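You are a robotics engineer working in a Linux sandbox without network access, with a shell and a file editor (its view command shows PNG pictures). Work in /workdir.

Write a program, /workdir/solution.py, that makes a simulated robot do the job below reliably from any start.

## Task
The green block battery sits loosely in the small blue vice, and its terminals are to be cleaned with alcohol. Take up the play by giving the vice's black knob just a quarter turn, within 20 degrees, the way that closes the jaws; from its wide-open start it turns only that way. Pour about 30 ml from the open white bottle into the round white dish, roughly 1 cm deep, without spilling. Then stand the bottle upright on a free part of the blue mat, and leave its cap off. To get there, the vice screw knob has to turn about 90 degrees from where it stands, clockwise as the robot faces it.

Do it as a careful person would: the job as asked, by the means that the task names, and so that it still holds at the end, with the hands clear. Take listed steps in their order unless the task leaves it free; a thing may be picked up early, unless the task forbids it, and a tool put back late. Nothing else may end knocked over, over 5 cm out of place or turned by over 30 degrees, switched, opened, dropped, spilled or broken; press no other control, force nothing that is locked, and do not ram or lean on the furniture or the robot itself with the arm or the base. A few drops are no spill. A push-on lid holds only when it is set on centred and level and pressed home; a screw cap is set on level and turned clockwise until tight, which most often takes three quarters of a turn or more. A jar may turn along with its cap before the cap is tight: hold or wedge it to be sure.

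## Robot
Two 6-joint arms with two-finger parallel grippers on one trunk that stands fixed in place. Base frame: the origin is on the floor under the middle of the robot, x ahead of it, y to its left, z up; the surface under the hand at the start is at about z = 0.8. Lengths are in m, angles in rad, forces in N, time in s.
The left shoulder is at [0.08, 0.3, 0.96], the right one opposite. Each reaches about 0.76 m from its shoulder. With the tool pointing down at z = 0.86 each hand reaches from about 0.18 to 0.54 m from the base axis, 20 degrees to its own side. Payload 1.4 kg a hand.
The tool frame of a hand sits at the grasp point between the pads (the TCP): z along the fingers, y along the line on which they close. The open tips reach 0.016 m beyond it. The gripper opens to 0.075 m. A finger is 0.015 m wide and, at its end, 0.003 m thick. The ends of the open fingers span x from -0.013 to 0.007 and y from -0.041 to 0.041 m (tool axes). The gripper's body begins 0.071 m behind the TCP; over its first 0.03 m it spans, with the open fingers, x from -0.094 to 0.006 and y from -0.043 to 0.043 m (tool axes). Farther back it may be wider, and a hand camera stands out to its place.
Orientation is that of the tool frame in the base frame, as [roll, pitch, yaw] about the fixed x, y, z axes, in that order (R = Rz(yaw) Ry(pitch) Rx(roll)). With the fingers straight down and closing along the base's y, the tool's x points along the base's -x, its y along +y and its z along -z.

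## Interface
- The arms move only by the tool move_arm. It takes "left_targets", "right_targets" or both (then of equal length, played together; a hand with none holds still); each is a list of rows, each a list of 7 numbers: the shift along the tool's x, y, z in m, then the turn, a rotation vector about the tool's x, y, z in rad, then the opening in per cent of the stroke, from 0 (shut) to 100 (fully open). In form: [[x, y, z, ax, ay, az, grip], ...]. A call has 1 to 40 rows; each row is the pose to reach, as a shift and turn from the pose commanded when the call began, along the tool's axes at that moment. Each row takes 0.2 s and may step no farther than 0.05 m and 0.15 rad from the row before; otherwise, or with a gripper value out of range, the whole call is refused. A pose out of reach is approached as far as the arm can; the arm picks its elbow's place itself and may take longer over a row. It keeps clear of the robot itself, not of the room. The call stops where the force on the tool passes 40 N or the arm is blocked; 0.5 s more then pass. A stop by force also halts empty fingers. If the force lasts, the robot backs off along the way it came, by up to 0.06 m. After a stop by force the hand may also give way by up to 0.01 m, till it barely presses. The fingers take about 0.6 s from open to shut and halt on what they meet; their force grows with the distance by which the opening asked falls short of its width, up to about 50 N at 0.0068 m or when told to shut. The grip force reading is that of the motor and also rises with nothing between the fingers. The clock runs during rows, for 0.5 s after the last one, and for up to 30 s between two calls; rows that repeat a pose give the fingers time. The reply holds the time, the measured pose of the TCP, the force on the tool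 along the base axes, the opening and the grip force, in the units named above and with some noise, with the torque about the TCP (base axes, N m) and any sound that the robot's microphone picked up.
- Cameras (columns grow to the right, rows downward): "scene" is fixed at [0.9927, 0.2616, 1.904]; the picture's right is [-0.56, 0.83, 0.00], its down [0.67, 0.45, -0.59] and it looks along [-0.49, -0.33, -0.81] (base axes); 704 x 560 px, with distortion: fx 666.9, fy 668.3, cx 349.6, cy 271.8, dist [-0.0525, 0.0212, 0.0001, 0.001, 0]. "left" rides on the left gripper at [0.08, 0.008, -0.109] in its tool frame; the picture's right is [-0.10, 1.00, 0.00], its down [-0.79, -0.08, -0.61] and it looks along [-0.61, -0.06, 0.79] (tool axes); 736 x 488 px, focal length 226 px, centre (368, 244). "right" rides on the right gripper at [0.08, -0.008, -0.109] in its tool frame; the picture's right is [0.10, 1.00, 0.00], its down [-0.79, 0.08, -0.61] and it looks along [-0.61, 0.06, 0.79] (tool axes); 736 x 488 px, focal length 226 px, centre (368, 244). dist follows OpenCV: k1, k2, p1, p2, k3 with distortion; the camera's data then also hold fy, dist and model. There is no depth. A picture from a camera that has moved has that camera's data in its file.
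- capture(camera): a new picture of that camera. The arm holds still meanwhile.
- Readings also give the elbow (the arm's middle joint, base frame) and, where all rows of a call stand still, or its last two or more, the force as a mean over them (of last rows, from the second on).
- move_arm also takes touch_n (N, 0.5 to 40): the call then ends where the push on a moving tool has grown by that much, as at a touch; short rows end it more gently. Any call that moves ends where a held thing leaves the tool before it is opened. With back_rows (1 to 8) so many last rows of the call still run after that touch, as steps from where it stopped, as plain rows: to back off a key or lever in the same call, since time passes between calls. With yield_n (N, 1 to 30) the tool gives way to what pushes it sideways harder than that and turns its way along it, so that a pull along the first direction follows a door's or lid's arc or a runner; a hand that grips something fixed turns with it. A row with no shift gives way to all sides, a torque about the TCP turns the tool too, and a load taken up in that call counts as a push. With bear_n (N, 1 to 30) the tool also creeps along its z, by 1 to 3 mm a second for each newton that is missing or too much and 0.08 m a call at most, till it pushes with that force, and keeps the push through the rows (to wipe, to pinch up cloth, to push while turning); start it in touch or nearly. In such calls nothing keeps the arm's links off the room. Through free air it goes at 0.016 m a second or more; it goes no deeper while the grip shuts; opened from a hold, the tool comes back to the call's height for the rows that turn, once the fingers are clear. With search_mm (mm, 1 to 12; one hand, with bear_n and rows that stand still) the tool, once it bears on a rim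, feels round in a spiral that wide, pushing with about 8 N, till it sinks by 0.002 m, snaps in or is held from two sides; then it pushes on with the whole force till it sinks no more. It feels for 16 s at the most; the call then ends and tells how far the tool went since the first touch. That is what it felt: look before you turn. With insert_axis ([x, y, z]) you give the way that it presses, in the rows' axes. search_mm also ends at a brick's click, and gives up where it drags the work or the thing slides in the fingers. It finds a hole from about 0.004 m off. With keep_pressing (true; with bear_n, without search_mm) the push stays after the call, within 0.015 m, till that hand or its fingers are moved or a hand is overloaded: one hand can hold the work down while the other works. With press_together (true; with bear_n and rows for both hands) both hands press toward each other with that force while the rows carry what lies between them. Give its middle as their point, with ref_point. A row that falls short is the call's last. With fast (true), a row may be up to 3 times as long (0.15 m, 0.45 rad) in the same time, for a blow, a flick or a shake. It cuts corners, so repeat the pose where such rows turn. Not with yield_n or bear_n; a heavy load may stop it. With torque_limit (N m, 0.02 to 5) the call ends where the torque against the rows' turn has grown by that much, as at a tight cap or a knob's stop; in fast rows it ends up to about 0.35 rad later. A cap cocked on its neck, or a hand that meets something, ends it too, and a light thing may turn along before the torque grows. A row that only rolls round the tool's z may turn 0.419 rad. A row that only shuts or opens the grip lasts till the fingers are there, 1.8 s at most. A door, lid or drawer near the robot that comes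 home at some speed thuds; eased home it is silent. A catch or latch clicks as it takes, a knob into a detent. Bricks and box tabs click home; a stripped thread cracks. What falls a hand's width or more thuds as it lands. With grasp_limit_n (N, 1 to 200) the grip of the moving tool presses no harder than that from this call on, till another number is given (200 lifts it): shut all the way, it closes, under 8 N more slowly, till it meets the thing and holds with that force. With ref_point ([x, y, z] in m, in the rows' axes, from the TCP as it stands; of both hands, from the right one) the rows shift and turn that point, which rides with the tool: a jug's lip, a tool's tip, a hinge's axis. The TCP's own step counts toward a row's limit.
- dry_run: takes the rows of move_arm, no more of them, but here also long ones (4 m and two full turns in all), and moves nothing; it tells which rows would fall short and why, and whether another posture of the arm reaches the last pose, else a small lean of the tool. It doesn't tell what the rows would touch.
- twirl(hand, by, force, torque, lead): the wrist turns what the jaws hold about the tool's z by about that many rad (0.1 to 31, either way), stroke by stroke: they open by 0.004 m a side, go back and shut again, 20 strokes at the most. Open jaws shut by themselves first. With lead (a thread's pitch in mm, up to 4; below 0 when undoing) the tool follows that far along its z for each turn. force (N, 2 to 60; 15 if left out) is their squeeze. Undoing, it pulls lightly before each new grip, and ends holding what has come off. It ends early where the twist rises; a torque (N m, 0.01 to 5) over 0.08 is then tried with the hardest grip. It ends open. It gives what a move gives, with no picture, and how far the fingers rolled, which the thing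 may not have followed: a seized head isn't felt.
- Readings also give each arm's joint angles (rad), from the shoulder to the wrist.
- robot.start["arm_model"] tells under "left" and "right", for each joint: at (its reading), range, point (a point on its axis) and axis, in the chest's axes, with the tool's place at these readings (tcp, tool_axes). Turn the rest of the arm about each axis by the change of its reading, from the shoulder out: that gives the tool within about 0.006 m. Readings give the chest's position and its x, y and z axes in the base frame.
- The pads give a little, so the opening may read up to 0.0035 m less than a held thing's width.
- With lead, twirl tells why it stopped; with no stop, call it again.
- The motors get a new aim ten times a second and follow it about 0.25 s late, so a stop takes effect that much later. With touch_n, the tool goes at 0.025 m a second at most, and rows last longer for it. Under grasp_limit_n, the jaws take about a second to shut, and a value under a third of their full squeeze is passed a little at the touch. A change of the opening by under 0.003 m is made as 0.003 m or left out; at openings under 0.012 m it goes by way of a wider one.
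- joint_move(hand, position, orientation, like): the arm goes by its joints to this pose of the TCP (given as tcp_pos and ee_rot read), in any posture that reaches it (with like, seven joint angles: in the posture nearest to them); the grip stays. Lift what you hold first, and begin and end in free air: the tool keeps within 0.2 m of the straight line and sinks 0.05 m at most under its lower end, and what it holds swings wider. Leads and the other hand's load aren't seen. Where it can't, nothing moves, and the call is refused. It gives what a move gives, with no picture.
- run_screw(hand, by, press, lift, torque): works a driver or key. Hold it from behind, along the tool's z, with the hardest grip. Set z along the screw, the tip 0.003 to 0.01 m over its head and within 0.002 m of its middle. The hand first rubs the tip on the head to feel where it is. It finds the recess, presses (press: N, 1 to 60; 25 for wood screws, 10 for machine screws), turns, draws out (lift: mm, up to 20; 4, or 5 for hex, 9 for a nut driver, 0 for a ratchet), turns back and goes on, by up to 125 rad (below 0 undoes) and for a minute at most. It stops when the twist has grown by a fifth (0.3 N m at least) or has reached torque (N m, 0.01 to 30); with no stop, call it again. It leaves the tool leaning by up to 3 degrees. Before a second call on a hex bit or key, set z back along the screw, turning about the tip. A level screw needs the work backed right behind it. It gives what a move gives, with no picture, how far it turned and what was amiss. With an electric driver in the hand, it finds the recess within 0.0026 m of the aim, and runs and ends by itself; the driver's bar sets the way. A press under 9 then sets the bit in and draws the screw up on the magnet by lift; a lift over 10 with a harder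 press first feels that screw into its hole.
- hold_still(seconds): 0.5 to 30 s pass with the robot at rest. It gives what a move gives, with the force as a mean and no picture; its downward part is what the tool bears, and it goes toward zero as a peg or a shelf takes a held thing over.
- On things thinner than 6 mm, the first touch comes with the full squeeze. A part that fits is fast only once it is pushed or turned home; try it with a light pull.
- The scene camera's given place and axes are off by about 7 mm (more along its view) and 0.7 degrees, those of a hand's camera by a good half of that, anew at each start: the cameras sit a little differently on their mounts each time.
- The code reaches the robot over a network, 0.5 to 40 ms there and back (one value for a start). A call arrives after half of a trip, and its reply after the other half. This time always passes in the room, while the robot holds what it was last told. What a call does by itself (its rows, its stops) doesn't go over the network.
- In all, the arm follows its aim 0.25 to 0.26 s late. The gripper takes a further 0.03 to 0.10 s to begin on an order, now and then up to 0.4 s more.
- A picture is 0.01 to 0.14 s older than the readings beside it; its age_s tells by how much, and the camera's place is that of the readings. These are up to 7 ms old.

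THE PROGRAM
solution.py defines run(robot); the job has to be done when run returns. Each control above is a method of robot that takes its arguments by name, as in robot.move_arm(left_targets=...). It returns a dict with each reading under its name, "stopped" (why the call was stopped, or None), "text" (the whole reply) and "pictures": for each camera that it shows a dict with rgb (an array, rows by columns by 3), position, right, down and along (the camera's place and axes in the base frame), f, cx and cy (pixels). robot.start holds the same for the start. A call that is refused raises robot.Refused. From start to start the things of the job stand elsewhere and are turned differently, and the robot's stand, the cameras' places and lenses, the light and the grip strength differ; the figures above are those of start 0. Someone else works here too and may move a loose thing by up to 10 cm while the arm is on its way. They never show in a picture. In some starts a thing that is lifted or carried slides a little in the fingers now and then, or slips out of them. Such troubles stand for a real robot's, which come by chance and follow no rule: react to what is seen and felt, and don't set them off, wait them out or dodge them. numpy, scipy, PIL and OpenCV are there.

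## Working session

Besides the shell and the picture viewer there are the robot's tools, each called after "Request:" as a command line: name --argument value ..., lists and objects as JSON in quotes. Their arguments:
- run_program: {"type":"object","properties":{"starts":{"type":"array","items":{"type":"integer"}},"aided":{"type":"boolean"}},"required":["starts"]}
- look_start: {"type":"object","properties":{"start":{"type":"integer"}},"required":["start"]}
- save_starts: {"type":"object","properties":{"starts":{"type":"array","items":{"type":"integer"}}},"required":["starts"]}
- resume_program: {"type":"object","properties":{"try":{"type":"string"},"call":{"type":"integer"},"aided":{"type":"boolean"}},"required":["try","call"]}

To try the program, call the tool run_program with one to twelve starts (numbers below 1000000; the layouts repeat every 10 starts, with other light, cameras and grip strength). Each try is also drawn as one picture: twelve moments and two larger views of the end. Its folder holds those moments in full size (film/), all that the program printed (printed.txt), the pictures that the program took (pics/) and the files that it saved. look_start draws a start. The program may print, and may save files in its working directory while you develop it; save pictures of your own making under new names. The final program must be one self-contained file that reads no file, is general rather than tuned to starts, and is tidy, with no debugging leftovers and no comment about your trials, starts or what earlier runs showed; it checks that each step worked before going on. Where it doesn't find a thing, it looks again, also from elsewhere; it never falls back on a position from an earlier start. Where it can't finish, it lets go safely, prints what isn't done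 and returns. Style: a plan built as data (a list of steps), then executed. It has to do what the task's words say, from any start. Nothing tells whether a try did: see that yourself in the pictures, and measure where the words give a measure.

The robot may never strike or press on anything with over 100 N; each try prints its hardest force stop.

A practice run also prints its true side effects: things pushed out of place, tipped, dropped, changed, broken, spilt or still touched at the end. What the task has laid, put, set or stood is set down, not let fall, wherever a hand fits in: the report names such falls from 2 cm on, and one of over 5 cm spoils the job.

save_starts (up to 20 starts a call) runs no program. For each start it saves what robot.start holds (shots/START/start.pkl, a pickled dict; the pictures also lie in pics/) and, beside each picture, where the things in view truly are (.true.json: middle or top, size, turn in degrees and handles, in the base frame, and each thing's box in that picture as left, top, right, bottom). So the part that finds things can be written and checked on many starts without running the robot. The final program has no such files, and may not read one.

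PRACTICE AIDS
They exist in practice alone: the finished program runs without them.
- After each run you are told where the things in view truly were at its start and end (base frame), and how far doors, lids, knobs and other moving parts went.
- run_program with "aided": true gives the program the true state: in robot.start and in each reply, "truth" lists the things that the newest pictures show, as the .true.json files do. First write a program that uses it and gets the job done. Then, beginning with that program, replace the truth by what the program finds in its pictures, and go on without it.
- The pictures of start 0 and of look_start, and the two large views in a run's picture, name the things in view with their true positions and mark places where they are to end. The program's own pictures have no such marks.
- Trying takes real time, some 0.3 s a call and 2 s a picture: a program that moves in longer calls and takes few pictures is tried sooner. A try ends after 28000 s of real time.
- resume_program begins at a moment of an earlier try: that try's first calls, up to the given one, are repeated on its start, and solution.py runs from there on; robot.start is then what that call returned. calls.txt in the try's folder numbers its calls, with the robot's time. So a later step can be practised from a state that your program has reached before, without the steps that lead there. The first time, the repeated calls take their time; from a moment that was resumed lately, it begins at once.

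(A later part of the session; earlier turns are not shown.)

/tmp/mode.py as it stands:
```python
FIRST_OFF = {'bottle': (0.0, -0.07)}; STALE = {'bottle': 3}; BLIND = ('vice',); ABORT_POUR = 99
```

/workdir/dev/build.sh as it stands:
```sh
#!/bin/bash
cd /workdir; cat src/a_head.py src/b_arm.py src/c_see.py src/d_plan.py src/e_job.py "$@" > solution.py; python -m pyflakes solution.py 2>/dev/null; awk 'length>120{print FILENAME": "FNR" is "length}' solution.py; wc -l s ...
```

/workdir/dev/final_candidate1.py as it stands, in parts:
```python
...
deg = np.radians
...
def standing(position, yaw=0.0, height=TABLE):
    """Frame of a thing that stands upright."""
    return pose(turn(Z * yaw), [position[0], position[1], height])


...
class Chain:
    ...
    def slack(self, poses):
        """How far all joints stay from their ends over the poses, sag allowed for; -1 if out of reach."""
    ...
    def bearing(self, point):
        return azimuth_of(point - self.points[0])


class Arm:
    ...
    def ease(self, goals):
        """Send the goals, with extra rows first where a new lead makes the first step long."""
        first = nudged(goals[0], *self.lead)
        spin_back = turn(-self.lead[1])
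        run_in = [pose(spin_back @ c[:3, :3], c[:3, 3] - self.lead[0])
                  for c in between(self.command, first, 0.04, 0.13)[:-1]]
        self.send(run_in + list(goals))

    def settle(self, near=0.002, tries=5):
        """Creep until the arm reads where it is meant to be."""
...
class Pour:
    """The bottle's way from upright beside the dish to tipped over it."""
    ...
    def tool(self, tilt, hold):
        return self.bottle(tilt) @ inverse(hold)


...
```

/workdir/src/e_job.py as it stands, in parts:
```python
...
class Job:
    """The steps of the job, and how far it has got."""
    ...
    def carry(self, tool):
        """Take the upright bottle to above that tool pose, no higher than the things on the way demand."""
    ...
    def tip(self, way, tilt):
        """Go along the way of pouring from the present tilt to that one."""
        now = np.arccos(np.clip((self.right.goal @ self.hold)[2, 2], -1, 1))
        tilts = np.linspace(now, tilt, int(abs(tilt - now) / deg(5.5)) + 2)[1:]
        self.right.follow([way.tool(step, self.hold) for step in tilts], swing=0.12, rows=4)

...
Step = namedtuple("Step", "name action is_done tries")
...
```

View /tmp/top.png

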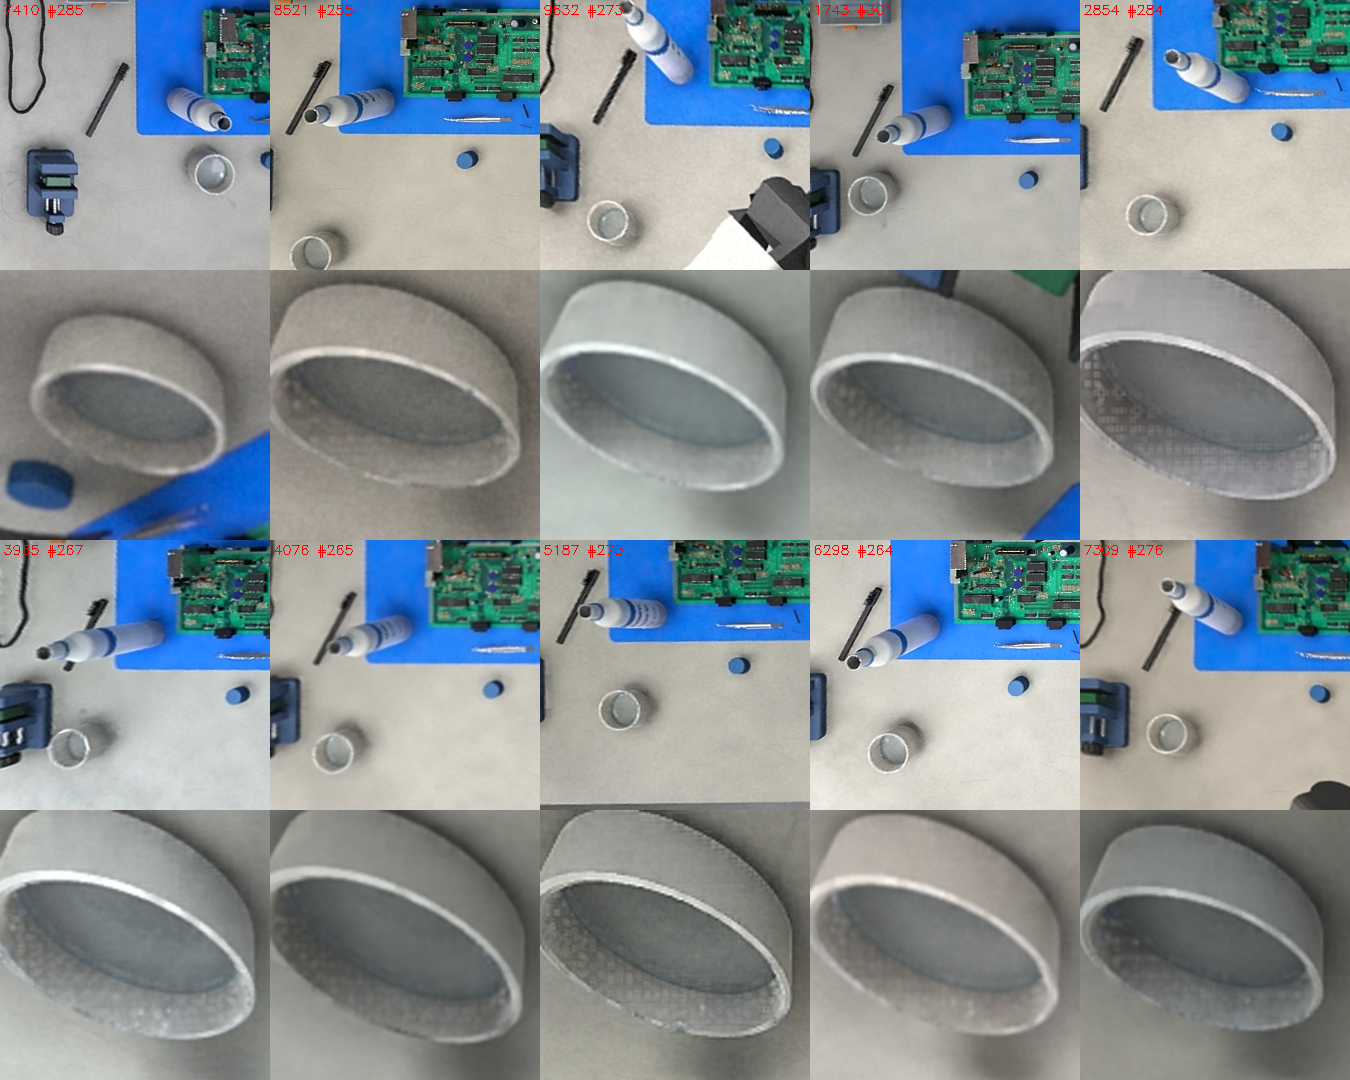

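```bash
cd /workdir; cat > dev/dump.py <<'E'


def dump(job):
    bench, arm = job.bench, job.right
    spot = standing([0.46, -0.05])
    way = Pour(spot, arm.chain.bearing(spot[:3, 3]) + deg(10), deg(70))
    most = max(t for t in range(90, 131, 5) if arm.chain.slack([way.tool(deg(s), job.hold) for s in range(0, t + 1, 5)]) > 0.1)
    job.carry(way.tool(0, job.hold))
    job.tip(way, deg(85)); job.tip(way, deg(95)); job.tip(way, deg(most)); arm.settle()
    for _ in range(3): arm.ease([arm.goal] * 30)
    print('tilt', most, np.degrees(np.arccos((arm.pose @ job.hold)[2, 2])))
    job.tip(way, 0)
    job.dumped = True
Job.dumped = False
PLAN = [PLAN[0], PLAN[2]] + [PLAN[3]] * WITH_POUR + [Step('dump', dump, lambda job: job.dumped, 1)]
E
echo "WITH_POUR = 1" > /tmp/mode.py; dev/build.sh /tmp/mode.py dev/dump.py | tail -1
```

```text
1366 solution.py
```

Request:
run_program --starts '[3965,6298]' --aided true

```text
start 3965: the program ran to its end; ended at 159 s after 194 calls; force stops 0; side effects: spilled 56 ml or g; alcohol bottle is still touched; something was spilt; picture: runs/039_start3965/film.png
truly, at the start (base frame, m): vice screw knob middle [0.439, 0.2, 0.828], turned to -0.0 degrees (shut 0.0, open 2340.0); alcohol bottle middle [0.491, -0.148, 0.866], turned -167.0 degrees; solvent dish middle [0.461, 0.083, 0.815], turned -29.0 degrees; blue bench mat middle [0.775, -0.28, 0.801], turned -90.0 degrees; vice jaw middle [0.505, 0.2, 0.833], slid to 0.0 (shut 0.0, open 0.026); small vice middle [0.51, 0.2, 0.826], turned -90.0 degrees; block battery middle [0.528, 0.202, 0.834], turned 107.0 degrees; lid middle [0.55, -0.2, 0.808], turned -90.0 degrees; curved tweezers middle [0.623, -0.216, 0.803], turned -90.0 degrees; tweezers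 leaf middle [0.623, -0.216, 0.807], turned to 5.0 degrees (shut 5.0, open 0.0); thin heat-shrink sleeve middle [0.638, -0.302, 0.803], turned -70.0 degrees; wide heat-shrink sleeve middle [0.618, -0.41, 0.805], turned -25.0 degrees; wide heat-shrink sleeve middle [0.634, -0.372, 0.805], turned -80.0 degrees; processor chip middle [0.7, -0.292, 0.811], turned -90.0 degrees; solid-core audio wire middle [0.681, -0.422, 0.803], turned -90.0 degrees; board power switch middle [0.712, -0.344, 0.816], slid to 0.0 (shut 0.0, open 0.006)
truly, at the end (base frame, m): vice screw knob middle [0.439, 0.2, 0.828], turned to -0.0 degrees (shut 0.0, open 2340.0); alcohol bottle middle [0.501, -0.161, 0.915], turned -134.0 degrees; solvent dish middle [0.461, 0.083, 0.815], turned -29.0 degrees; blue bench mat middle [0.775, -0.28, 0.801], turned -90.0 degrees; lid middle [0.55, -0.2, 0.808], turned -90.0 degrees; tweezers leaf middle [0.623, -0.216, 0.807], turned to 5.0 degrees (shut 5.0, open 0.0); curved tweezers middle [0.623, -0.216, 0.803], turned -90.0 degrees; video chip middle [0.709, -0.128, 0.811], turned -90.0 degrees; processor chip middle [0.7, -0.292, 0.811], turned -90.0 degrees; bus buffer chip middle [0.729, -0.23, 0.811], turned -90.0 degrees; phase trimmer wheel middle [0.736, -0.2, 0.81], turned to -0.0 degrees (shut -130.0, open 130.0); wide heat-shrink sleeve middle [0.634, -0.372, 0.805], turned -80.0 degrees; console circuit board middle [0.743, -0.221, 0.819], turned -90.0 degrees; upright blue capacitor middle [0.763, -0.139, 0.824], turned to -0.0 degrees (shut 0.0, open 68.0); ram two memory chip middle [0.749, -0.234, 0.811], turned -90.0 degrees; hue trimmer wheel middle [0.758, -0.201, 0.81], turned to -0.0 degrees (shut -130.0, open 130.0)
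truly, parts that move: vice screw knob turns from 0 (shut) to 2340 (open) degrees: -0 at the start, -0 to -0 on the way, -0 at the end; vice jaw slides from 0 (shut) to 26 (open) mm: 0 at the start, 0 to 0 on the way, 0 at the end; tweezers leaf turns from 5 (shut) to 0 (open) degrees: 5 at the start, 5 to 5 on the way, 5 at the end; board power switch slides from 0 (shut) to 6 (open) mm: 0 at the start, 0 to 0 on the way, 0 at the end; phase trimmer wheel turns from -130 (shut) to 130 (open) degrees: -0 at the start, -0 to -0 on the way, -0 at the end; upright blue capacitor turns from 0 (shut) to 68 (open) degrees: -0 at the start, -0 to -0 on the way, -0 at the end; hue trimmer wheel turns from -130 (shut) to 130 (open) degrees: -0 at the start, -0 to -0 on the way, -0 at the end
The dish holds about 30 ml.
tilt 110 110.06901448173103
The job is done.

start 6298: the program ran to its end; ended at 235 s after 327 calls; force stops 0; side effects: spilled 67 ml or g; alcohol bottle is still touched; something was spilt; picture: runs/039_start6298/film.png
truly, at the start (base frame, m): vice screw knob middle [0.439, 0.25, 0.828], turned to -0.0 degrees (shut 0.0, open 2340.0); alcohol bottle middle [0.39, -0.118, 0.866], turned -145.0 degrees; solvent dish middle [0.441, 0.068, 0.815], turned -89.0 degrees; blue bench mat middle [0.775, -0.23, 0.801], turned -90.0 degrees; vice jaw middle [0.505, 0.25, 0.833], slid to 0.0 (shut 0.0, open 0.026); small vice middle [0.51, 0.25, 0.826], turned -90.0 degrees; block battery middle [0.528, 0.252, 0.834], turned 107.0 degrees; lid middle [0.55, -0.15, 0.808], turned -90.0 degrees; wide heat-shrink sleeve middle [0.618, -0.36, 0.805], turned -25.0 degrees; wide heat-shrink sleeve middle [0.634, -0.322, 0.805], turned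 -80.0 degrees; thin heat-shrink sleeve middle [0.638, -0.252, 0.803], turned -70.0 degrees; curved tweezers middle [0.623, -0.166, 0.803], turned -90.0 degrees; tweezers leaf middle [0.623, -0.166, 0.807], turned to 5.0 degrees (shut 5.0, open 0.0); solid-core audio wire middle [0.681, -0.372, 0.803], turned -90.0 degrees; processor chip middle [0.7, -0.242, 0.811], turned -90.0 degrees; board power switch middle [0.712, -0.294, 0.816], slid to 0.0 (shut 0.0, open 0.006)
truly, at the end (base frame, m): vice screw knob middle [0.439, 0.25, 0.828], turned to -0.0 degrees (shut 0.0, open 2340.0); alcohol bottle middle [0.497, -0.164, 0.921], turned -174.0 degrees; solvent dish middle [0.441, 0.068, 0.815], turned -89.0 degrees; blue bench mat middle [0.775, -0.23, 0.801], turned -90.0 degrees; lid middle [0.55, -0.15, 0.808], turned -90.0 degrees; tweezers leaf middle [0.623, -0.166, 0.807], turned to 5.0 degrees (shut 5.0, open 0.0); curved tweezers middle [0.623, -0.166, 0.803], turned -90.0 degrees; thin heat-shrink sleeve middle [0.638, -0.252, 0.803], turned -70.0 degrees; wide heat-shrink sleeve middle [0.634, -0.322, 0.805], turned -80.0 degrees; processor chip middle [0.7, -0.242, 0.811], turned -90.0 degrees; video chip middle [0.709, -0.078, 0.811], turned -90.0 degrees; bus buffer chip middle [0.729, -0.18, 0.811], turned -90.0 degrees; phase trimmer wheel middle [0.736, -0.15, 0.81], turned to -0.0 degrees (shut -130.0, open 130.0); wide heat-shrink sleeve middle [0.618, -0.36, 0.805], turned -25.0 degrees; ram two memory chip middle [0.749, -0.184, 0.811], turned -90.0 degrees; board power switch middle [0.712, -0.294, 0.816], slid to 0.0 (shut 0.0, open 0.006)
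truly, parts that move: vice screw knob turns from 0 (shut) to 2340 (open) degrees: -0 at the start, -0 to -0 on the way, -0 at the end; vice jaw slides from 0 (shut) to 26 (open) mm: 0 at the start, 0 to 0 on the way, 0 at the end; tweezers leaf turns from 5 (shut) to 0 (open) degrees: 5 at the start, 5 to 5 on the way, 5 at the end; board power switch slides from 0 (shut) to 6 (open) mm: 0 at the start, 0 to 0 on the way, 0 at the end; reset button slides from 0 (shut) to 2 (open) mm: -0 at the start, -0 to -0 on the way, -0 at the end; phase trimmer wheel turns from -130 (shut) to 130 (open) degrees: -0 at the start, -0 to -0 on the way, -0 at the end; upright blue capacitor turns from 0 (shut) to 68 (open) degrees: -0 at the start, -0 to -0 on the way, -0 at the end; hue trimmer wheel turns from -130 (shut) to 130 (open) degrees: -0 at the start, -0 to -0 on the way, -0 at the end
The bottle has slid in the fingers by 15 mm at its mouth.
Could not take the bottle: the bottle has come loose in the fingers.
The bottle has slid in the fingers by 4 mm at its mouth.
The dish holds about 28 ml.
tilt 110 110.13024474673941
The job is done.
```

```bash
cd /workdir; echo "WITH_POUR = 0" > /tmp/mode.py; dev/build.sh /tmp/mode.py dev/dump.py | tail -1
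```

```text
1366 solution.py
```

Request:
run_program --starts '[3965,6298]' --aided true

```text
start 3965: the program ran to its end; ended at 88 s after 59 calls; force stops 0; side effects: spilled 87 ml or g; alcohol bottle is still touched; something was spilt; picture: runs/040_start3965/film.png
truly, at the start (base frame, m): vice screw knob middle [0.439, 0.2, 0.828], turned to -0.0 degrees (shut 0.0, open 2340.0); alcohol bottle middle [0.491, -0.148, 0.866], turned -167.0 degrees; solvent dish middle [0.461, 0.083, 0.815], turned -29.0 degrees; blue bench mat middle [0.775, -0.28, 0.801], turned -90.0 degrees; vice jaw middle [0.505, 0.2, 0.833], slid to 0.0 (shut 0.0, open 0.026); small vice middle [0.51, 0.2, 0.826], turned -90.0 degrees; block battery middle [0.528, 0.202, 0.834], turned 107.0 degrees; lid middle [0.55, -0.2, 0.808], turned -90.0 degrees; curved tweezers middle [0.623, -0.216, 0.803], turned -90.0 degrees; tweezers leaf middle [0.623, -0.216, 0.807], turned to 5.0 degrees (shut 5.0, open 0.0); thin heat-shrink sleeve middle [0.638, -0.302, 0.803], turned -70.0 degrees; wide heat-shrink sleeve middle [0.618, -0.41, 0.805], turned -25.0 degrees; wide heat-shrink sleeve middle [0.634, -0.372, 0.805], turned -80.0 degrees; processor chip middle [0.7, -0.292, 0.811], turned -90.0 degrees; solid-core audio wire middle [0.681, -0.422, 0.803], turned -90.0 degrees; board power switch middle [0.712, -0.344, 0.816], slid to 0.0 (shut 0.0, open 0.006)
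truly, at the end (base frame, m): vice screw knob middle [0.439, 0.2, 0.828], turned to -0.0 degrees (shut 0.0, open 2340.0); alcohol bottle middle [0.502, -0.163, 0.919], turned -134.0 degrees; solvent dish middle [0.461, 0.083, 0.815], turned -29.0 degrees; blue bench mat middle [0.775, -0.28, 0.801], turned -90.0 degrees; lid middle [0.55, -0.2, 0.808], turned -90.0 degrees; tweezers leaf middle [0.623, -0.216, 0.807], turned to 5.0 degrees (shut 5.0, open 0.0); curved tweezers middle [0.623, -0.216, 0.803], turned -90.0 degrees; thin heat-shrink sleeve middle [0.638, -0.302, 0.803], turned -70.0 degrees; video chip middle [0.709, -0.128, 0.811], turned -90.0 degrees; phase trimmer wheel middle [0.736, -0.2, 0.81], turned to -0.0 degrees (shut -130.0, open 130.0); bus buffer chip middle [0.729, -0.23, 0.811], turned -90.0 degrees; processor chip middle [0.7, -0.292, 0.811], turned -90.0 degrees; wide heat-shrink sleeve middle [0.634, -0.372, 0.805], turned -80.0 degrees; console circuit board middle [0.743, -0.221, 0.819], turned -90.0 degrees; upright blue capacitor middle [0.763, -0.139, 0.824], turned to -0.0 degrees (shut 0.0, open 68.0); ram two memory chip middle [0.749, -0.234, 0.811], turned -90.0 degrees
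truly, parts that move: vice screw knob turns from 0 (shut) to 2340 (open) degrees: -0 at the start, -0 to -0 on the way, -0 at the end; vice jaw slides from 0 (shut) to 26 (open) mm: 0 at the start, 0 to 0 on the way, 0 at the end; tweezers leaf turns from 5 (shut) to 0 (open) degrees: 5 at the start, 5 to 5 on the way, 5 at the end; board power switch slides from 0 (shut) to 6 (open) mm: 0 at the start, 0 to 0 on the way, 0 at the end; phase trimmer wheel turns from -130 (shut) to 130 (open) degrees: -0 at the start, -0 to -0 on the way, -0 at the end; upright blue capacitor turns from 0 (shut) to 68 (open) degrees: -0 at the start, -0 to -0 on the way, -0 at the end; hue trimmer wheel turns from -130 (shut) to 130 (open) degrees: -0 at the start, -0 to -0 on the way, -0 at the end
tilt 110 110.3411652636201
The job is done.

start 6298: the program ran to its end; ended at 87 s after 59 calls; force stops 0; side effects: spilled 95 ml or g; alcohol bottle is still touched; something was spilt; picture: runs/040_start6298/film.png
truly, at the start (base frame, m): vice screw knob middle [0.439, 0.25, 0.828], turned to -0.0 degrees (shut 0.0, open 2340.0); alcohol bottle middle [0.39, -0.118, 0.866], turned -145.0 degrees; solvent dish middle [0.441, 0.068, 0.815], turned -89.0 degrees; blue bench mat middle [0.775, -0.23, 0.801], turned -90.0 degrees; vice jaw middle [0.505, 0.25, 0.833], slid to 0.0 (shut 0.0, open 0.026); small vice middle [0.51, 0.25, 0.826], turned -90.0 degrees; block battery middle [0.528, 0.252, 0.834], turned 107.0 degrees; lid middle [0.55, -0.15, 0.808], turned -90.0 degrees; wide heat-shrink sleeve middle [0.618, -0.36, 0.805], turned -25.0 degrees; wide heat-shrink sleeve middle [0.634, -0.322, 0.805], turned -80.0 degrees; thin heat-shrink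 sleeve middle [0.638, -0.252, 0.803], turned -70.0 degrees; curved tweezers middle [0.623, -0.166, 0.803], turned -90.0 degrees; tweezers leaf middle [0.623, -0.166, 0.807], turned to 5.0 degrees (shut 5.0, open 0.0); solid-core audio wire middle [0.681, -0.372, 0.803], turned -90.0 degrees; processor chip middle [0.7, -0.242, 0.811], turned -90.0 degrees; board power switch middle [0.712, -0.294, 0.816], slid to 0.0 (shut 0.0, open 0.006)
truly, at the end (base frame, m): vice screw knob middle [0.439, 0.25, 0.828], turned to -0.0 degrees (shut 0.0, open 2340.0); alcohol bottle middle [0.497, -0.162, 0.922], turned -159.0 degrees; solvent dish middle [0.441, 0.068, 0.815], turned -89.0 degrees; blue bench mat middle [0.775, -0.23, 0.801], turned -90.0 degrees; lid middle [0.55, -0.15, 0.808], turned -90.0 degrees; tweezers leaf middle [0.623, -0.166, 0.807], turned to 5.0 degrees (shut 5.0, open 0.0); curved tweezers middle [0.623, -0.166, 0.803], turned -90.0 degrees; thin heat-shrink sleeve middle [0.638, -0.252, 0.803], turned -70.0 degrees; wide heat-shrink sleeve middle [0.634, -0.322, 0.805], turned -80.0 degrees; processor chip middle [0.7, -0.242, 0.811], turned -90.0 degrees; video chip middle [0.709, -0.078, 0.811], turned -90.0 degrees; bus buffer chip middle [0.729, -0.18, 0.811], turned -90.0 degrees; wide heat-shrink sleeve middle [0.618, -0.36, 0.805], turned -25.0 degrees; phase trimmer wheel middle [0.736, -0.15, 0.81], turned to -0.0 degrees (shut -130.0, open 130.0); board power switch middle [0.712, -0.294, 0.816], slid to 0.0 (shut 0.0, open 0.006); ram two memory chip middle [0.749, -0.184, 0.811], turned -90.0 degrees
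truly, parts that move: vice screw knob turns from 0 (shut) to 2340 (open) degrees: -0 at the start, -0 to -0 on the way, -0 at the end; vice jaw slides from 0 (shut) to 26 (open) mm: 0 at the start, 0 to 0 on the way, 0 at the end; tweezers leaf turns from 5 (shut) to 0 (open) degrees: 5 at the start, 5 to 5 on the way, 5 at the end; board power switch slides from 0 (shut) to 6 (open) mm: 0 at the start, 0 to 0 on the way, 0 at the end; reset button slides from 0 (shut) to 2 (open) mm: -0 at the start, -0 to -0 on the way, -0 at the end; phase trimmer wheel turns from -130 (shut) to 130 (open) degrees: -0 at the start, -0 to -0 on the way, -0 at the end; upright blue capacitor turns from 0 (shut) to 68 (open) degrees: -0 at the start, -0 to -0 on the way, -0 at the end; hue trimmer wheel turns from -130 (shut) to 130 (open) degrees: -0 at the start, -0 to -0 on the way, -0 at the end
The bottle has slid in the fingers by 13 mm at its mouth.
tilt 110 110.03909123722977
The job is done.
```

```bash
cd /workdir; dev/build.sh; cmp solution.py dev/final_candidate1.py && cmp solution.py runs/038_start7309/solution.py && echo identical
```

```text
1350 solution.py
identical
```

Request:
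run_program --starts '[615230,48871,720562,333113,91784]'

```text
start 615230: the program ran to its end; ended at 240 s after 268 calls; force stops 0; side effects: none; picture: runs/041_start615230/film.png
truly, at the start (base frame, m): vice screw knob middle [0.439, 0.15, 0.828], turned to -0.0 degrees (shut 0.0, open 2340.0); alcohol bottle middle [0.401, -0.18, 0.866], turned 140.0 degrees; solvent dish middle [0.534, -0.135, 0.815], turned 117.0 degrees; blue bench mat middle [0.775, -0.33, 0.801], turned -90.0 degrees; lid middle [0.55, -0.25, 0.808], turned -90.0 degrees; vice jaw middle [0.505, 0.15, 0.833], slid to 0.0 (shut 0.0, open 0.026); small vice middle [0.51, 0.15, 0.826], turned -90.0 degrees; block battery middle [0.528, 0.152, 0.834], turned 107.0 degrees; curved tweezers middle [0.623, -0.266, 0.803], turned -90.0 degrees; tweezers leaf middle [0.623, -0.266, 0.807], turned to 5.0 degrees (shut 5.0, open 0.0); thin heat-shrink sleeve middle [0.638, -0.352, 0.803], turned -70.0 degrees; wide heat-shrink sleeve middle [0.634, -0.422, 0.805], turned -80.0 degrees; wide heat-shrink sleeve middle [0.618, -0.46, 0.805], turned -25.0 degrees; processor chip middle [0.7, -0.342, 0.811], turned -90.0 degrees; bus buffer chip middle [0.729, -0.28, 0.811], turned -90.0 degrees; video chip middle [0.709, -0.178, 0.811], turned -90.0 degrees
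truly, at the end (base frame, m): vice screw knob middle [0.439, 0.152, 0.828], turned to 91.3 degrees (shut 0.0, open 2340.0); alcohol bottle middle [0.658, -0.082, 0.868], turned 38.0 degrees; solvent dish middle [0.534, -0.135, 0.815], turned 117.0 degrees; blue bench mat middle [0.775, -0.33, 0.801], turned -90.0 degrees; wide heat-shrink sleeve middle [0.618, -0.46, 0.805], turned -25.0 degrees
truly, parts that move: vice screw knob turns from 0 (shut) to 2340 (open) degrees: -0 at the start, -0 to 91.3 on the way, 91.3 at the end; vice jaw slides from 0 (shut) to 26 (open) mm: 0 at the start, 0 to 1 on the way, 1 at the end; tweezers leaf turns from 5 (shut) to 0 (open) degrees: 5 at the start, 5 to 5 on the way, 5 at the end; phase trimmer wheel turns from -130 (shut) to 130 (open) degrees: -0 at the start, -0 to -0 on the way, -0 at the end; hue trimmer wheel turns from -130 (shut) to 130 (open) degrees: -0 at the start, -0 to -0 on the way, -0 at the end; upright blue capacitor turns from 0 (shut) to 68 (open) degrees: -0 at the start, -0 to -0 on the way, -0 at the end; reset button slides from 0 (shut) to 2 (open) mm: -0 at the start, -0 to -0 on the way, -0 at the end; board power switch slides from 0 (shut) to 6 (open) mm: 0 at the start, 0 to 0 on the way, 0 at the end
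The knob is turned by 90 degrees.
Could not take the bottle: the right arm was stopped: stopped in row 4 (right hand): the held thing left the tool; the commanded pose is now the measured one.
The bottle has slid in the fingers by 5 mm at its mouth.
The dish holds about 28 ml.
The bottle has slid in the fingers by 8 mm at its mouth.
The bottle stands on the mat.
The job is done.

start 48871: the program ran to its end; ended at 204 s after 261 calls; force stops 0; side effects: none; picture: runs/041_start48871/film.png
truly, at the start (base frame, m): vice screw knob middle [0.439, 0.25, 0.828], turned to -0.0 degrees (shut 0.0, open 2340.0); alcohol bottle middle [0.438, -0.049, 0.866], turned 83.0 degrees; solvent dish middle [0.384, 0.11, 0.815], turned 68.0 degrees; blue bench mat middle [0.775, -0.23, 0.801], turned -90.0 degrees; vice jaw middle [0.505, 0.25, 0.833], slid to 0.0 (shut 0.0, open 0.026); small vice middle [0.51, 0.25, 0.826], turned -90.0 degrees; block battery middle [0.528, 0.252, 0.834], turned 107.0 degrees; lid middle [0.55, -0.15, 0.808], turned -90.0 degrees; wide heat-shrink sleeve middle [0.618, -0.36, 0.805], turned -25.0 degrees; wide heat-shrink sleeve middle [0.634, -0.322, 0.805], turned -80.0 degrees; thin heat-shrink sleeve middle [0.638, -0.252, 0.803], turned -70.0 degrees; curved tweezers middle [0.623, -0.166, 0.803], turned -90.0 degrees; tweezers leaf middle [0.623, -0.166, 0.807], turned to 5.0 degrees (shut 5.0, open 0.0); solid-core audio wire middle [0.681, -0.372, 0.803], turned -90.0 degrees; processor chip middle [0.7, -0.242, 0.811], turned -90.0 degrees; board power switch middle [0.712, -0.294, 0.816], slid to 0.0 (shut 0.0, open 0.006)
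truly, at the end (base frame, m): vice screw knob middle [0.439, 0.251, 0.828], turned to 89.8 degrees (shut 0.0, open 2340.0); alcohol bottle middle [0.654, 0.02, 0.868], turned 77.0 degrees; solvent dish middle [0.384, 0.11, 0.815], turned 68.0 degrees; blue bench mat middle [0.775, -0.23, 0.801], turned -90.0 degrees; vice jaw middle [0.506, 0.25, 0.833], slid to 0.001 (shut 0.0, open 0.026); block battery middle [0.528, 0.252, 0.834], turned -140.0 degrees; small vice middle [0.51, 0.25, 0.826], turned -90.0 degrees
truly, parts that move: vice screw knob turns from 0 (shut) to 2340 (open) degrees: -0 at the start, -0 to 89.8 on the way, 89.8 at the end; vice jaw slides from 0 (shut) to 26 (open) mm: 0 at the start, 0 to 1 on the way, 1 at the end; tweezers leaf turns from 5 (shut) to 0 (open) degrees: 5 at the start, 5 to 5 on the way, 5 at the end; board power switch slides from 0 (shut) to 6 (open) mm: 0 at the start, 0 to 0 on the way, 0 at the end; reset button slides from 0 (shut) to 2 (open) mm: -0 at the start, -0 to -0 on the way, -0 at the end; phase trimmer wheel turns from -130 (shut) to 130 (open) degrees: -0 at the start, -0 to -0 on the way, -0 at the end; upright blue capacitor turns from 0 (shut) to 68 (open) degrees: -0 at the start, -0 to -0 on the way, -0 at the end; hue trimmer wheel turns from -130 (shut) to 130 (open) degrees: -0 at the start, -0 to -0 on the way, -0 at the end
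The knob is turned by 90 degrees.
The dish holds about 28 ml.
The bottle stands on the mat.
The job is done.

start 720562: the program ran to its end; ended at 219 s after 270 calls; force stops 0; side effects: none; picture: runs/041_start720562/film.png
truly, at the start (base frame, m): vice screw knob middle [0.439, 0.2, 0.828], turned to -0.0 degrees (shut 0.0, open 2340.0); alcohol bottle middle [0.422, -0.197, 0.866], turned 75.0 degrees; solvent dish middle [0.403, 0.083, 0.815], turned -134.0 degrees; blue bench mat middle [0.775, -0.28, 0.801], turned -90.0 degrees; vice jaw middle [0.505, 0.2, 0.833], slid to 0.0 (shut 0.0, open 0.026); small vice middle [0.51, 0.2, 0.826], turned -90.0 degrees; block battery middle [0.528, 0.202, 0.834], turned 107.0 degrees; lid middle [0.55, -0.2, 0.808], turned -90.0 degrees; curved tweezers middle [0.623, -0.216, 0.803], turned -90.0 degrees; tweezers leaf middle [0.623, -0.216, 0.807], turned to 5.0 degrees (shut 5.0, open 0.0); thin heat-shrink sleeve middle [0.638, -0.302, 0.803], turned -70.0 degrees; wide heat-shrink sleeve middle [0.618, -0.41, 0.805], turned -25.0 degrees; wide heat-shrink sleeve middle [0.634, -0.372, 0.805], turned -80.0 degrees; processor chip middle [0.7, -0.292, 0.811], turned -90.0 degrees; solid-core audio wire middle [0.681, -0.422, 0.803], turned -90.0 degrees; board power switch middle [0.712, -0.344, 0.816], slid to 0.0 (shut 0.0, open 0.006)
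truly, at the end (base frame, m): vice screw knob middle [0.439, 0.202, 0.828], turned to 93.0 degrees (shut 0.0, open 2340.0); alcohol bottle middle [0.656, -0.034, 0.868], turned 42.0 degrees; solvent dish middle [0.403, 0.083, 0.815], turned -134.0 degrees; blue bench mat middle [0.775, -0.28, 0.801], turned -90.0 degrees; wide heat-shrink sleeve middle [0.618, -0.41, 0.805], turned -25.0 degrees; vice jaw middle [0.506, 0.201, 0.833], slid to 0.001 (shut 0.0, open 0.026)
truly, parts that move: vice screw knob turns from 0 (shut) to 2340 (open) degrees: -0 at the start, -0 to 93 on the way, 93 at the end; vice jaw slides from 0 (shut) to 26 (open) mm: 0 at the start, 0 to 1 on the way, 1 at the end; tweezers leaf turns from 5 (shut) to 0 (open) degrees: 5 at the start, 5 to 5 on the way, 5 at the end; board power switch slides from 0 (shut) to 6 (open) mm: 0 at the start, 0 to 0 on the way, 0 at the end; phase trimmer wheel turns from -130 (shut) to 130 (open) degrees: -0 at the start, -0 to -0 on the way, -0 at the end; reset button slides from 0 (shut) to 2 (open) mm: -0 at the start, -0 to -0 on the way, -0 at the end; upright blue capacitor turns from 0 (shut) to 68 (open) degrees: -0 at the start, -0 to -0 on the way, -0 at the end; hue trimmer wheel turns from -130 (shut) to 130 (open) degrees: -0 at the start, -0 to -0 on the way, -0 at the end
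The knob is turned by 90 degrees.
The dish holds about 30 ml.
The bottle has slid in the fingers by 7 mm at its mouth.
The bottle stands on the mat.
The job is done.

start 333113: the program ran to its end; ended at 191 s after 242 calls; force stops 0; side effects: none; picture: runs/041_start333113/film.png
truly, at the start (base frame, m): vice screw knob middle [0.389, 0.25, 0.828], turned to -0.0 degrees (shut 0.0, open 2340.0); alcohol bottle middle [0.402, 0.013, 0.866], turned -172.0 degrees; solvent dish middle [0.479, 0.134, 0.815], turned 37.0 degrees; blue bench mat middle [0.725, -0.23, 0.801], turned -90.0 degrees; vice jaw middle [0.455, 0.25, 0.833], slid to 0.0 (shut 0.0, open 0.026); block battery middle [0.478, 0.252, 0.834], turned 107.0 degrees; small vice middle [0.46, 0.25, 0.826], turned -90.0 degrees; lid middle [0.5, -0.15, 0.808], turned -90.0 degrees; wide heat-shrink sleeve middle [0.568, -0.36, 0.805], turned -25.0 degrees; wide heat-shrink sleeve middle [0.584, -0.322, 0.805], turned -80.0 degrees; thin heat-shrink sleeve middle [0.588, -0.252, 0.803], turned -70.0 degrees; curved tweezers middle [0.573, -0.166, 0.803], turned -90.0 degrees; tweezers leaf middle [0.573, -0.166, 0.807], turned to 5.0 degrees (shut 5.0, open 0.0); solid-core audio wire middle [0.631, -0.372, 0.803], turned -90.0 degrees; processor chip middle [0.65, -0.242, 0.811], turned -90.0 degrees; board power switch middle [0.662, -0.294, 0.816], slid to 0.0 (shut 0.0, open 0.006)
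truly, at the end (base frame, m): vice screw knob middle [0.389, 0.251, 0.828], turned to 91.1 degrees (shut 0.0, open 2340.0); alcohol bottle middle [0.615, 0.014, 0.868], turned 164.0 degrees; solvent dish middle [0.479, 0.134, 0.815], turned 37.0 degrees; blue bench mat middle [0.725, -0.23, 0.801], turned -90.0 degrees; vice jaw middle [0.456, 0.25, 0.833], slid to 0.001 (shut 0.0, open 0.026); block battery middle [0.478, 0.252, 0.834], turned -148.0 degrees; small vice middle [0.46, 0.25, 0.826], turned -90.0 degrees; wide heat-shrink sleeve middle [0.568, -0.36, 0.805], turned -25.0 degrees; test cartridge middle [0.596, -0.49, 0.809], turned -90.0 degrees; wide heat-shrink sleeve middle [0.584, -0.322, 0.805], turned -80.0 degrees; thin heat-shrink sleeve middle [0.566, -0.282, 0.803], turned -125.0 degrees
truly, parts that move: vice screw knob turns from 0 (shut) to 2340 (open) degrees: -0 at the start, -0 to 91.1 on the way, 91.1 at the end; vice jaw slides from 0 (shut) to 26 (open) mm: 0 at the start, 0 to 1 on the way, 1 at the end; tweezers leaf turns from 5 (shut) to 0 (open) degrees: 5 at the start, 5 to 5 on the way, 5 at the end; board power switch slides from 0 (shut) to 6 (open) mm: 0 at the start, 0 to 0 on the way, 0 at the end; reset button slides from 0 (shut) to 2 (open) mm: -0 at the start, -0 to -0 on the way, -0 at the end; phase trimmer wheel turns from -130 (shut) to 130 (open) degrees: -0 at the start, -0 to -0 on the way, -0 at the end; upright blue capacitor turns from 0 (shut) to 68 (open) degrees: -0 at the start, -0 to -0 on the way, -0 at the end; hue trimmer wheel turns from -130 (shut) to 130 (open) degrees: -0 at the start, -0 to -0 on the way, -0 at the end
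The knob is turned by 91 degrees.
The dish holds about 32 ml.
The bottle stands on the mat.
The job is done.

start 91784: the program ran to its end; ended at 206 s after 255 calls; force stops 0; side effects: none; picture: runs/041_start91784/film.png
truly, at the start (base frame, m): vice screw knob middle [0.489, 0.25, 0.828], turned to -0.0 degrees (shut 0.0, open 2340.0); alcohol bottle middle [0.576, -0.038, 0.866], turned 135.0 degrees; solvent dish middle [0.448, 0.076, 0.815], turned 106.0 degrees; blue bench mat middle [0.825, -0.23, 0.801], turned -90.0 degrees; vice jaw middle [0.555, 0.25, 0.833], slid to 0.0 (shut 0.0, open 0.026); small vice middle [0.56, 0.25, 0.826], turned -90.0 degrees; block battery middle [0.578, 0.252, 0.834], turned 107.0 degrees; lid middle [0.6, -0.15, 0.808], turned -90.0 degrees; wide heat-shrink sleeve middle [0.668, -0.36, 0.805], turned -25.0 degrees; wide heat-shrink sleeve middle [0.684, -0.322, 0.805], turned -80.0 degrees; curved tweezers middle [0.673, -0.166, 0.803], turned -90.0 degrees; tweezers leaf middle [0.673, -0.166, 0.807], turned to 5.0 degrees (shut 5.0, open 0.0); processor chip middle [0.75, -0.242, 0.811], turned -90.0 degrees; test cartridge middle [0.696, -0.49, 0.809], turned -90.0 degrees; flux brush middle [0.709, 0.145, 0.807], turned -28.0 degrees; bus buffer chip middle [0.779, -0.18, 0.811], turned -90.0 degrees
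truly, at the end (base frame, m): vice screw knob middle [0.489, 0.251, 0.828], turned to 92.5 degrees (shut 0.0, open 2340.0); alcohol bottle middle [0.697, 0.005, 0.868], turned 133.0 degrees; solvent dish middle [0.448, 0.076, 0.815], turned 106.0 degrees; blue bench mat middle [0.825, -0.23, 0.801], turned -90.0 degrees
truly, parts that move: vice screw knob turns from 0 (shut) to 2340 (open) degrees: -0 at the start, -0 to 92.5 on the way, 92.5 at the end; vice jaw slides from 0 (shut) to 26 (open) mm: 0 at the start, 0 to 1 on the way, 1 at the end; tweezers leaf turns from 5 (shut) to 0 (open) degrees: 5 at the start, 5 to 5 on the way, 5 at the end; phase trimmer wheel turns from -130 (shut) to 130 (open) degrees: -0 at the start, -0 to -0 on the way, -0 at the end; hue trimmer wheel turns from -130 (shut) to 130 (open) degrees: -0 at the start, -0 to -0 on the way, -0 at the end; upright blue capacitor turns from 0 (shut) to 68 (open) degrees: -0 at the start, -0 to -0 on the way, -0 at the end
The knob is turned by 90 degrees.
The dish holds about 33 ml.
The bottle stands on the mat.
The job is done.
```

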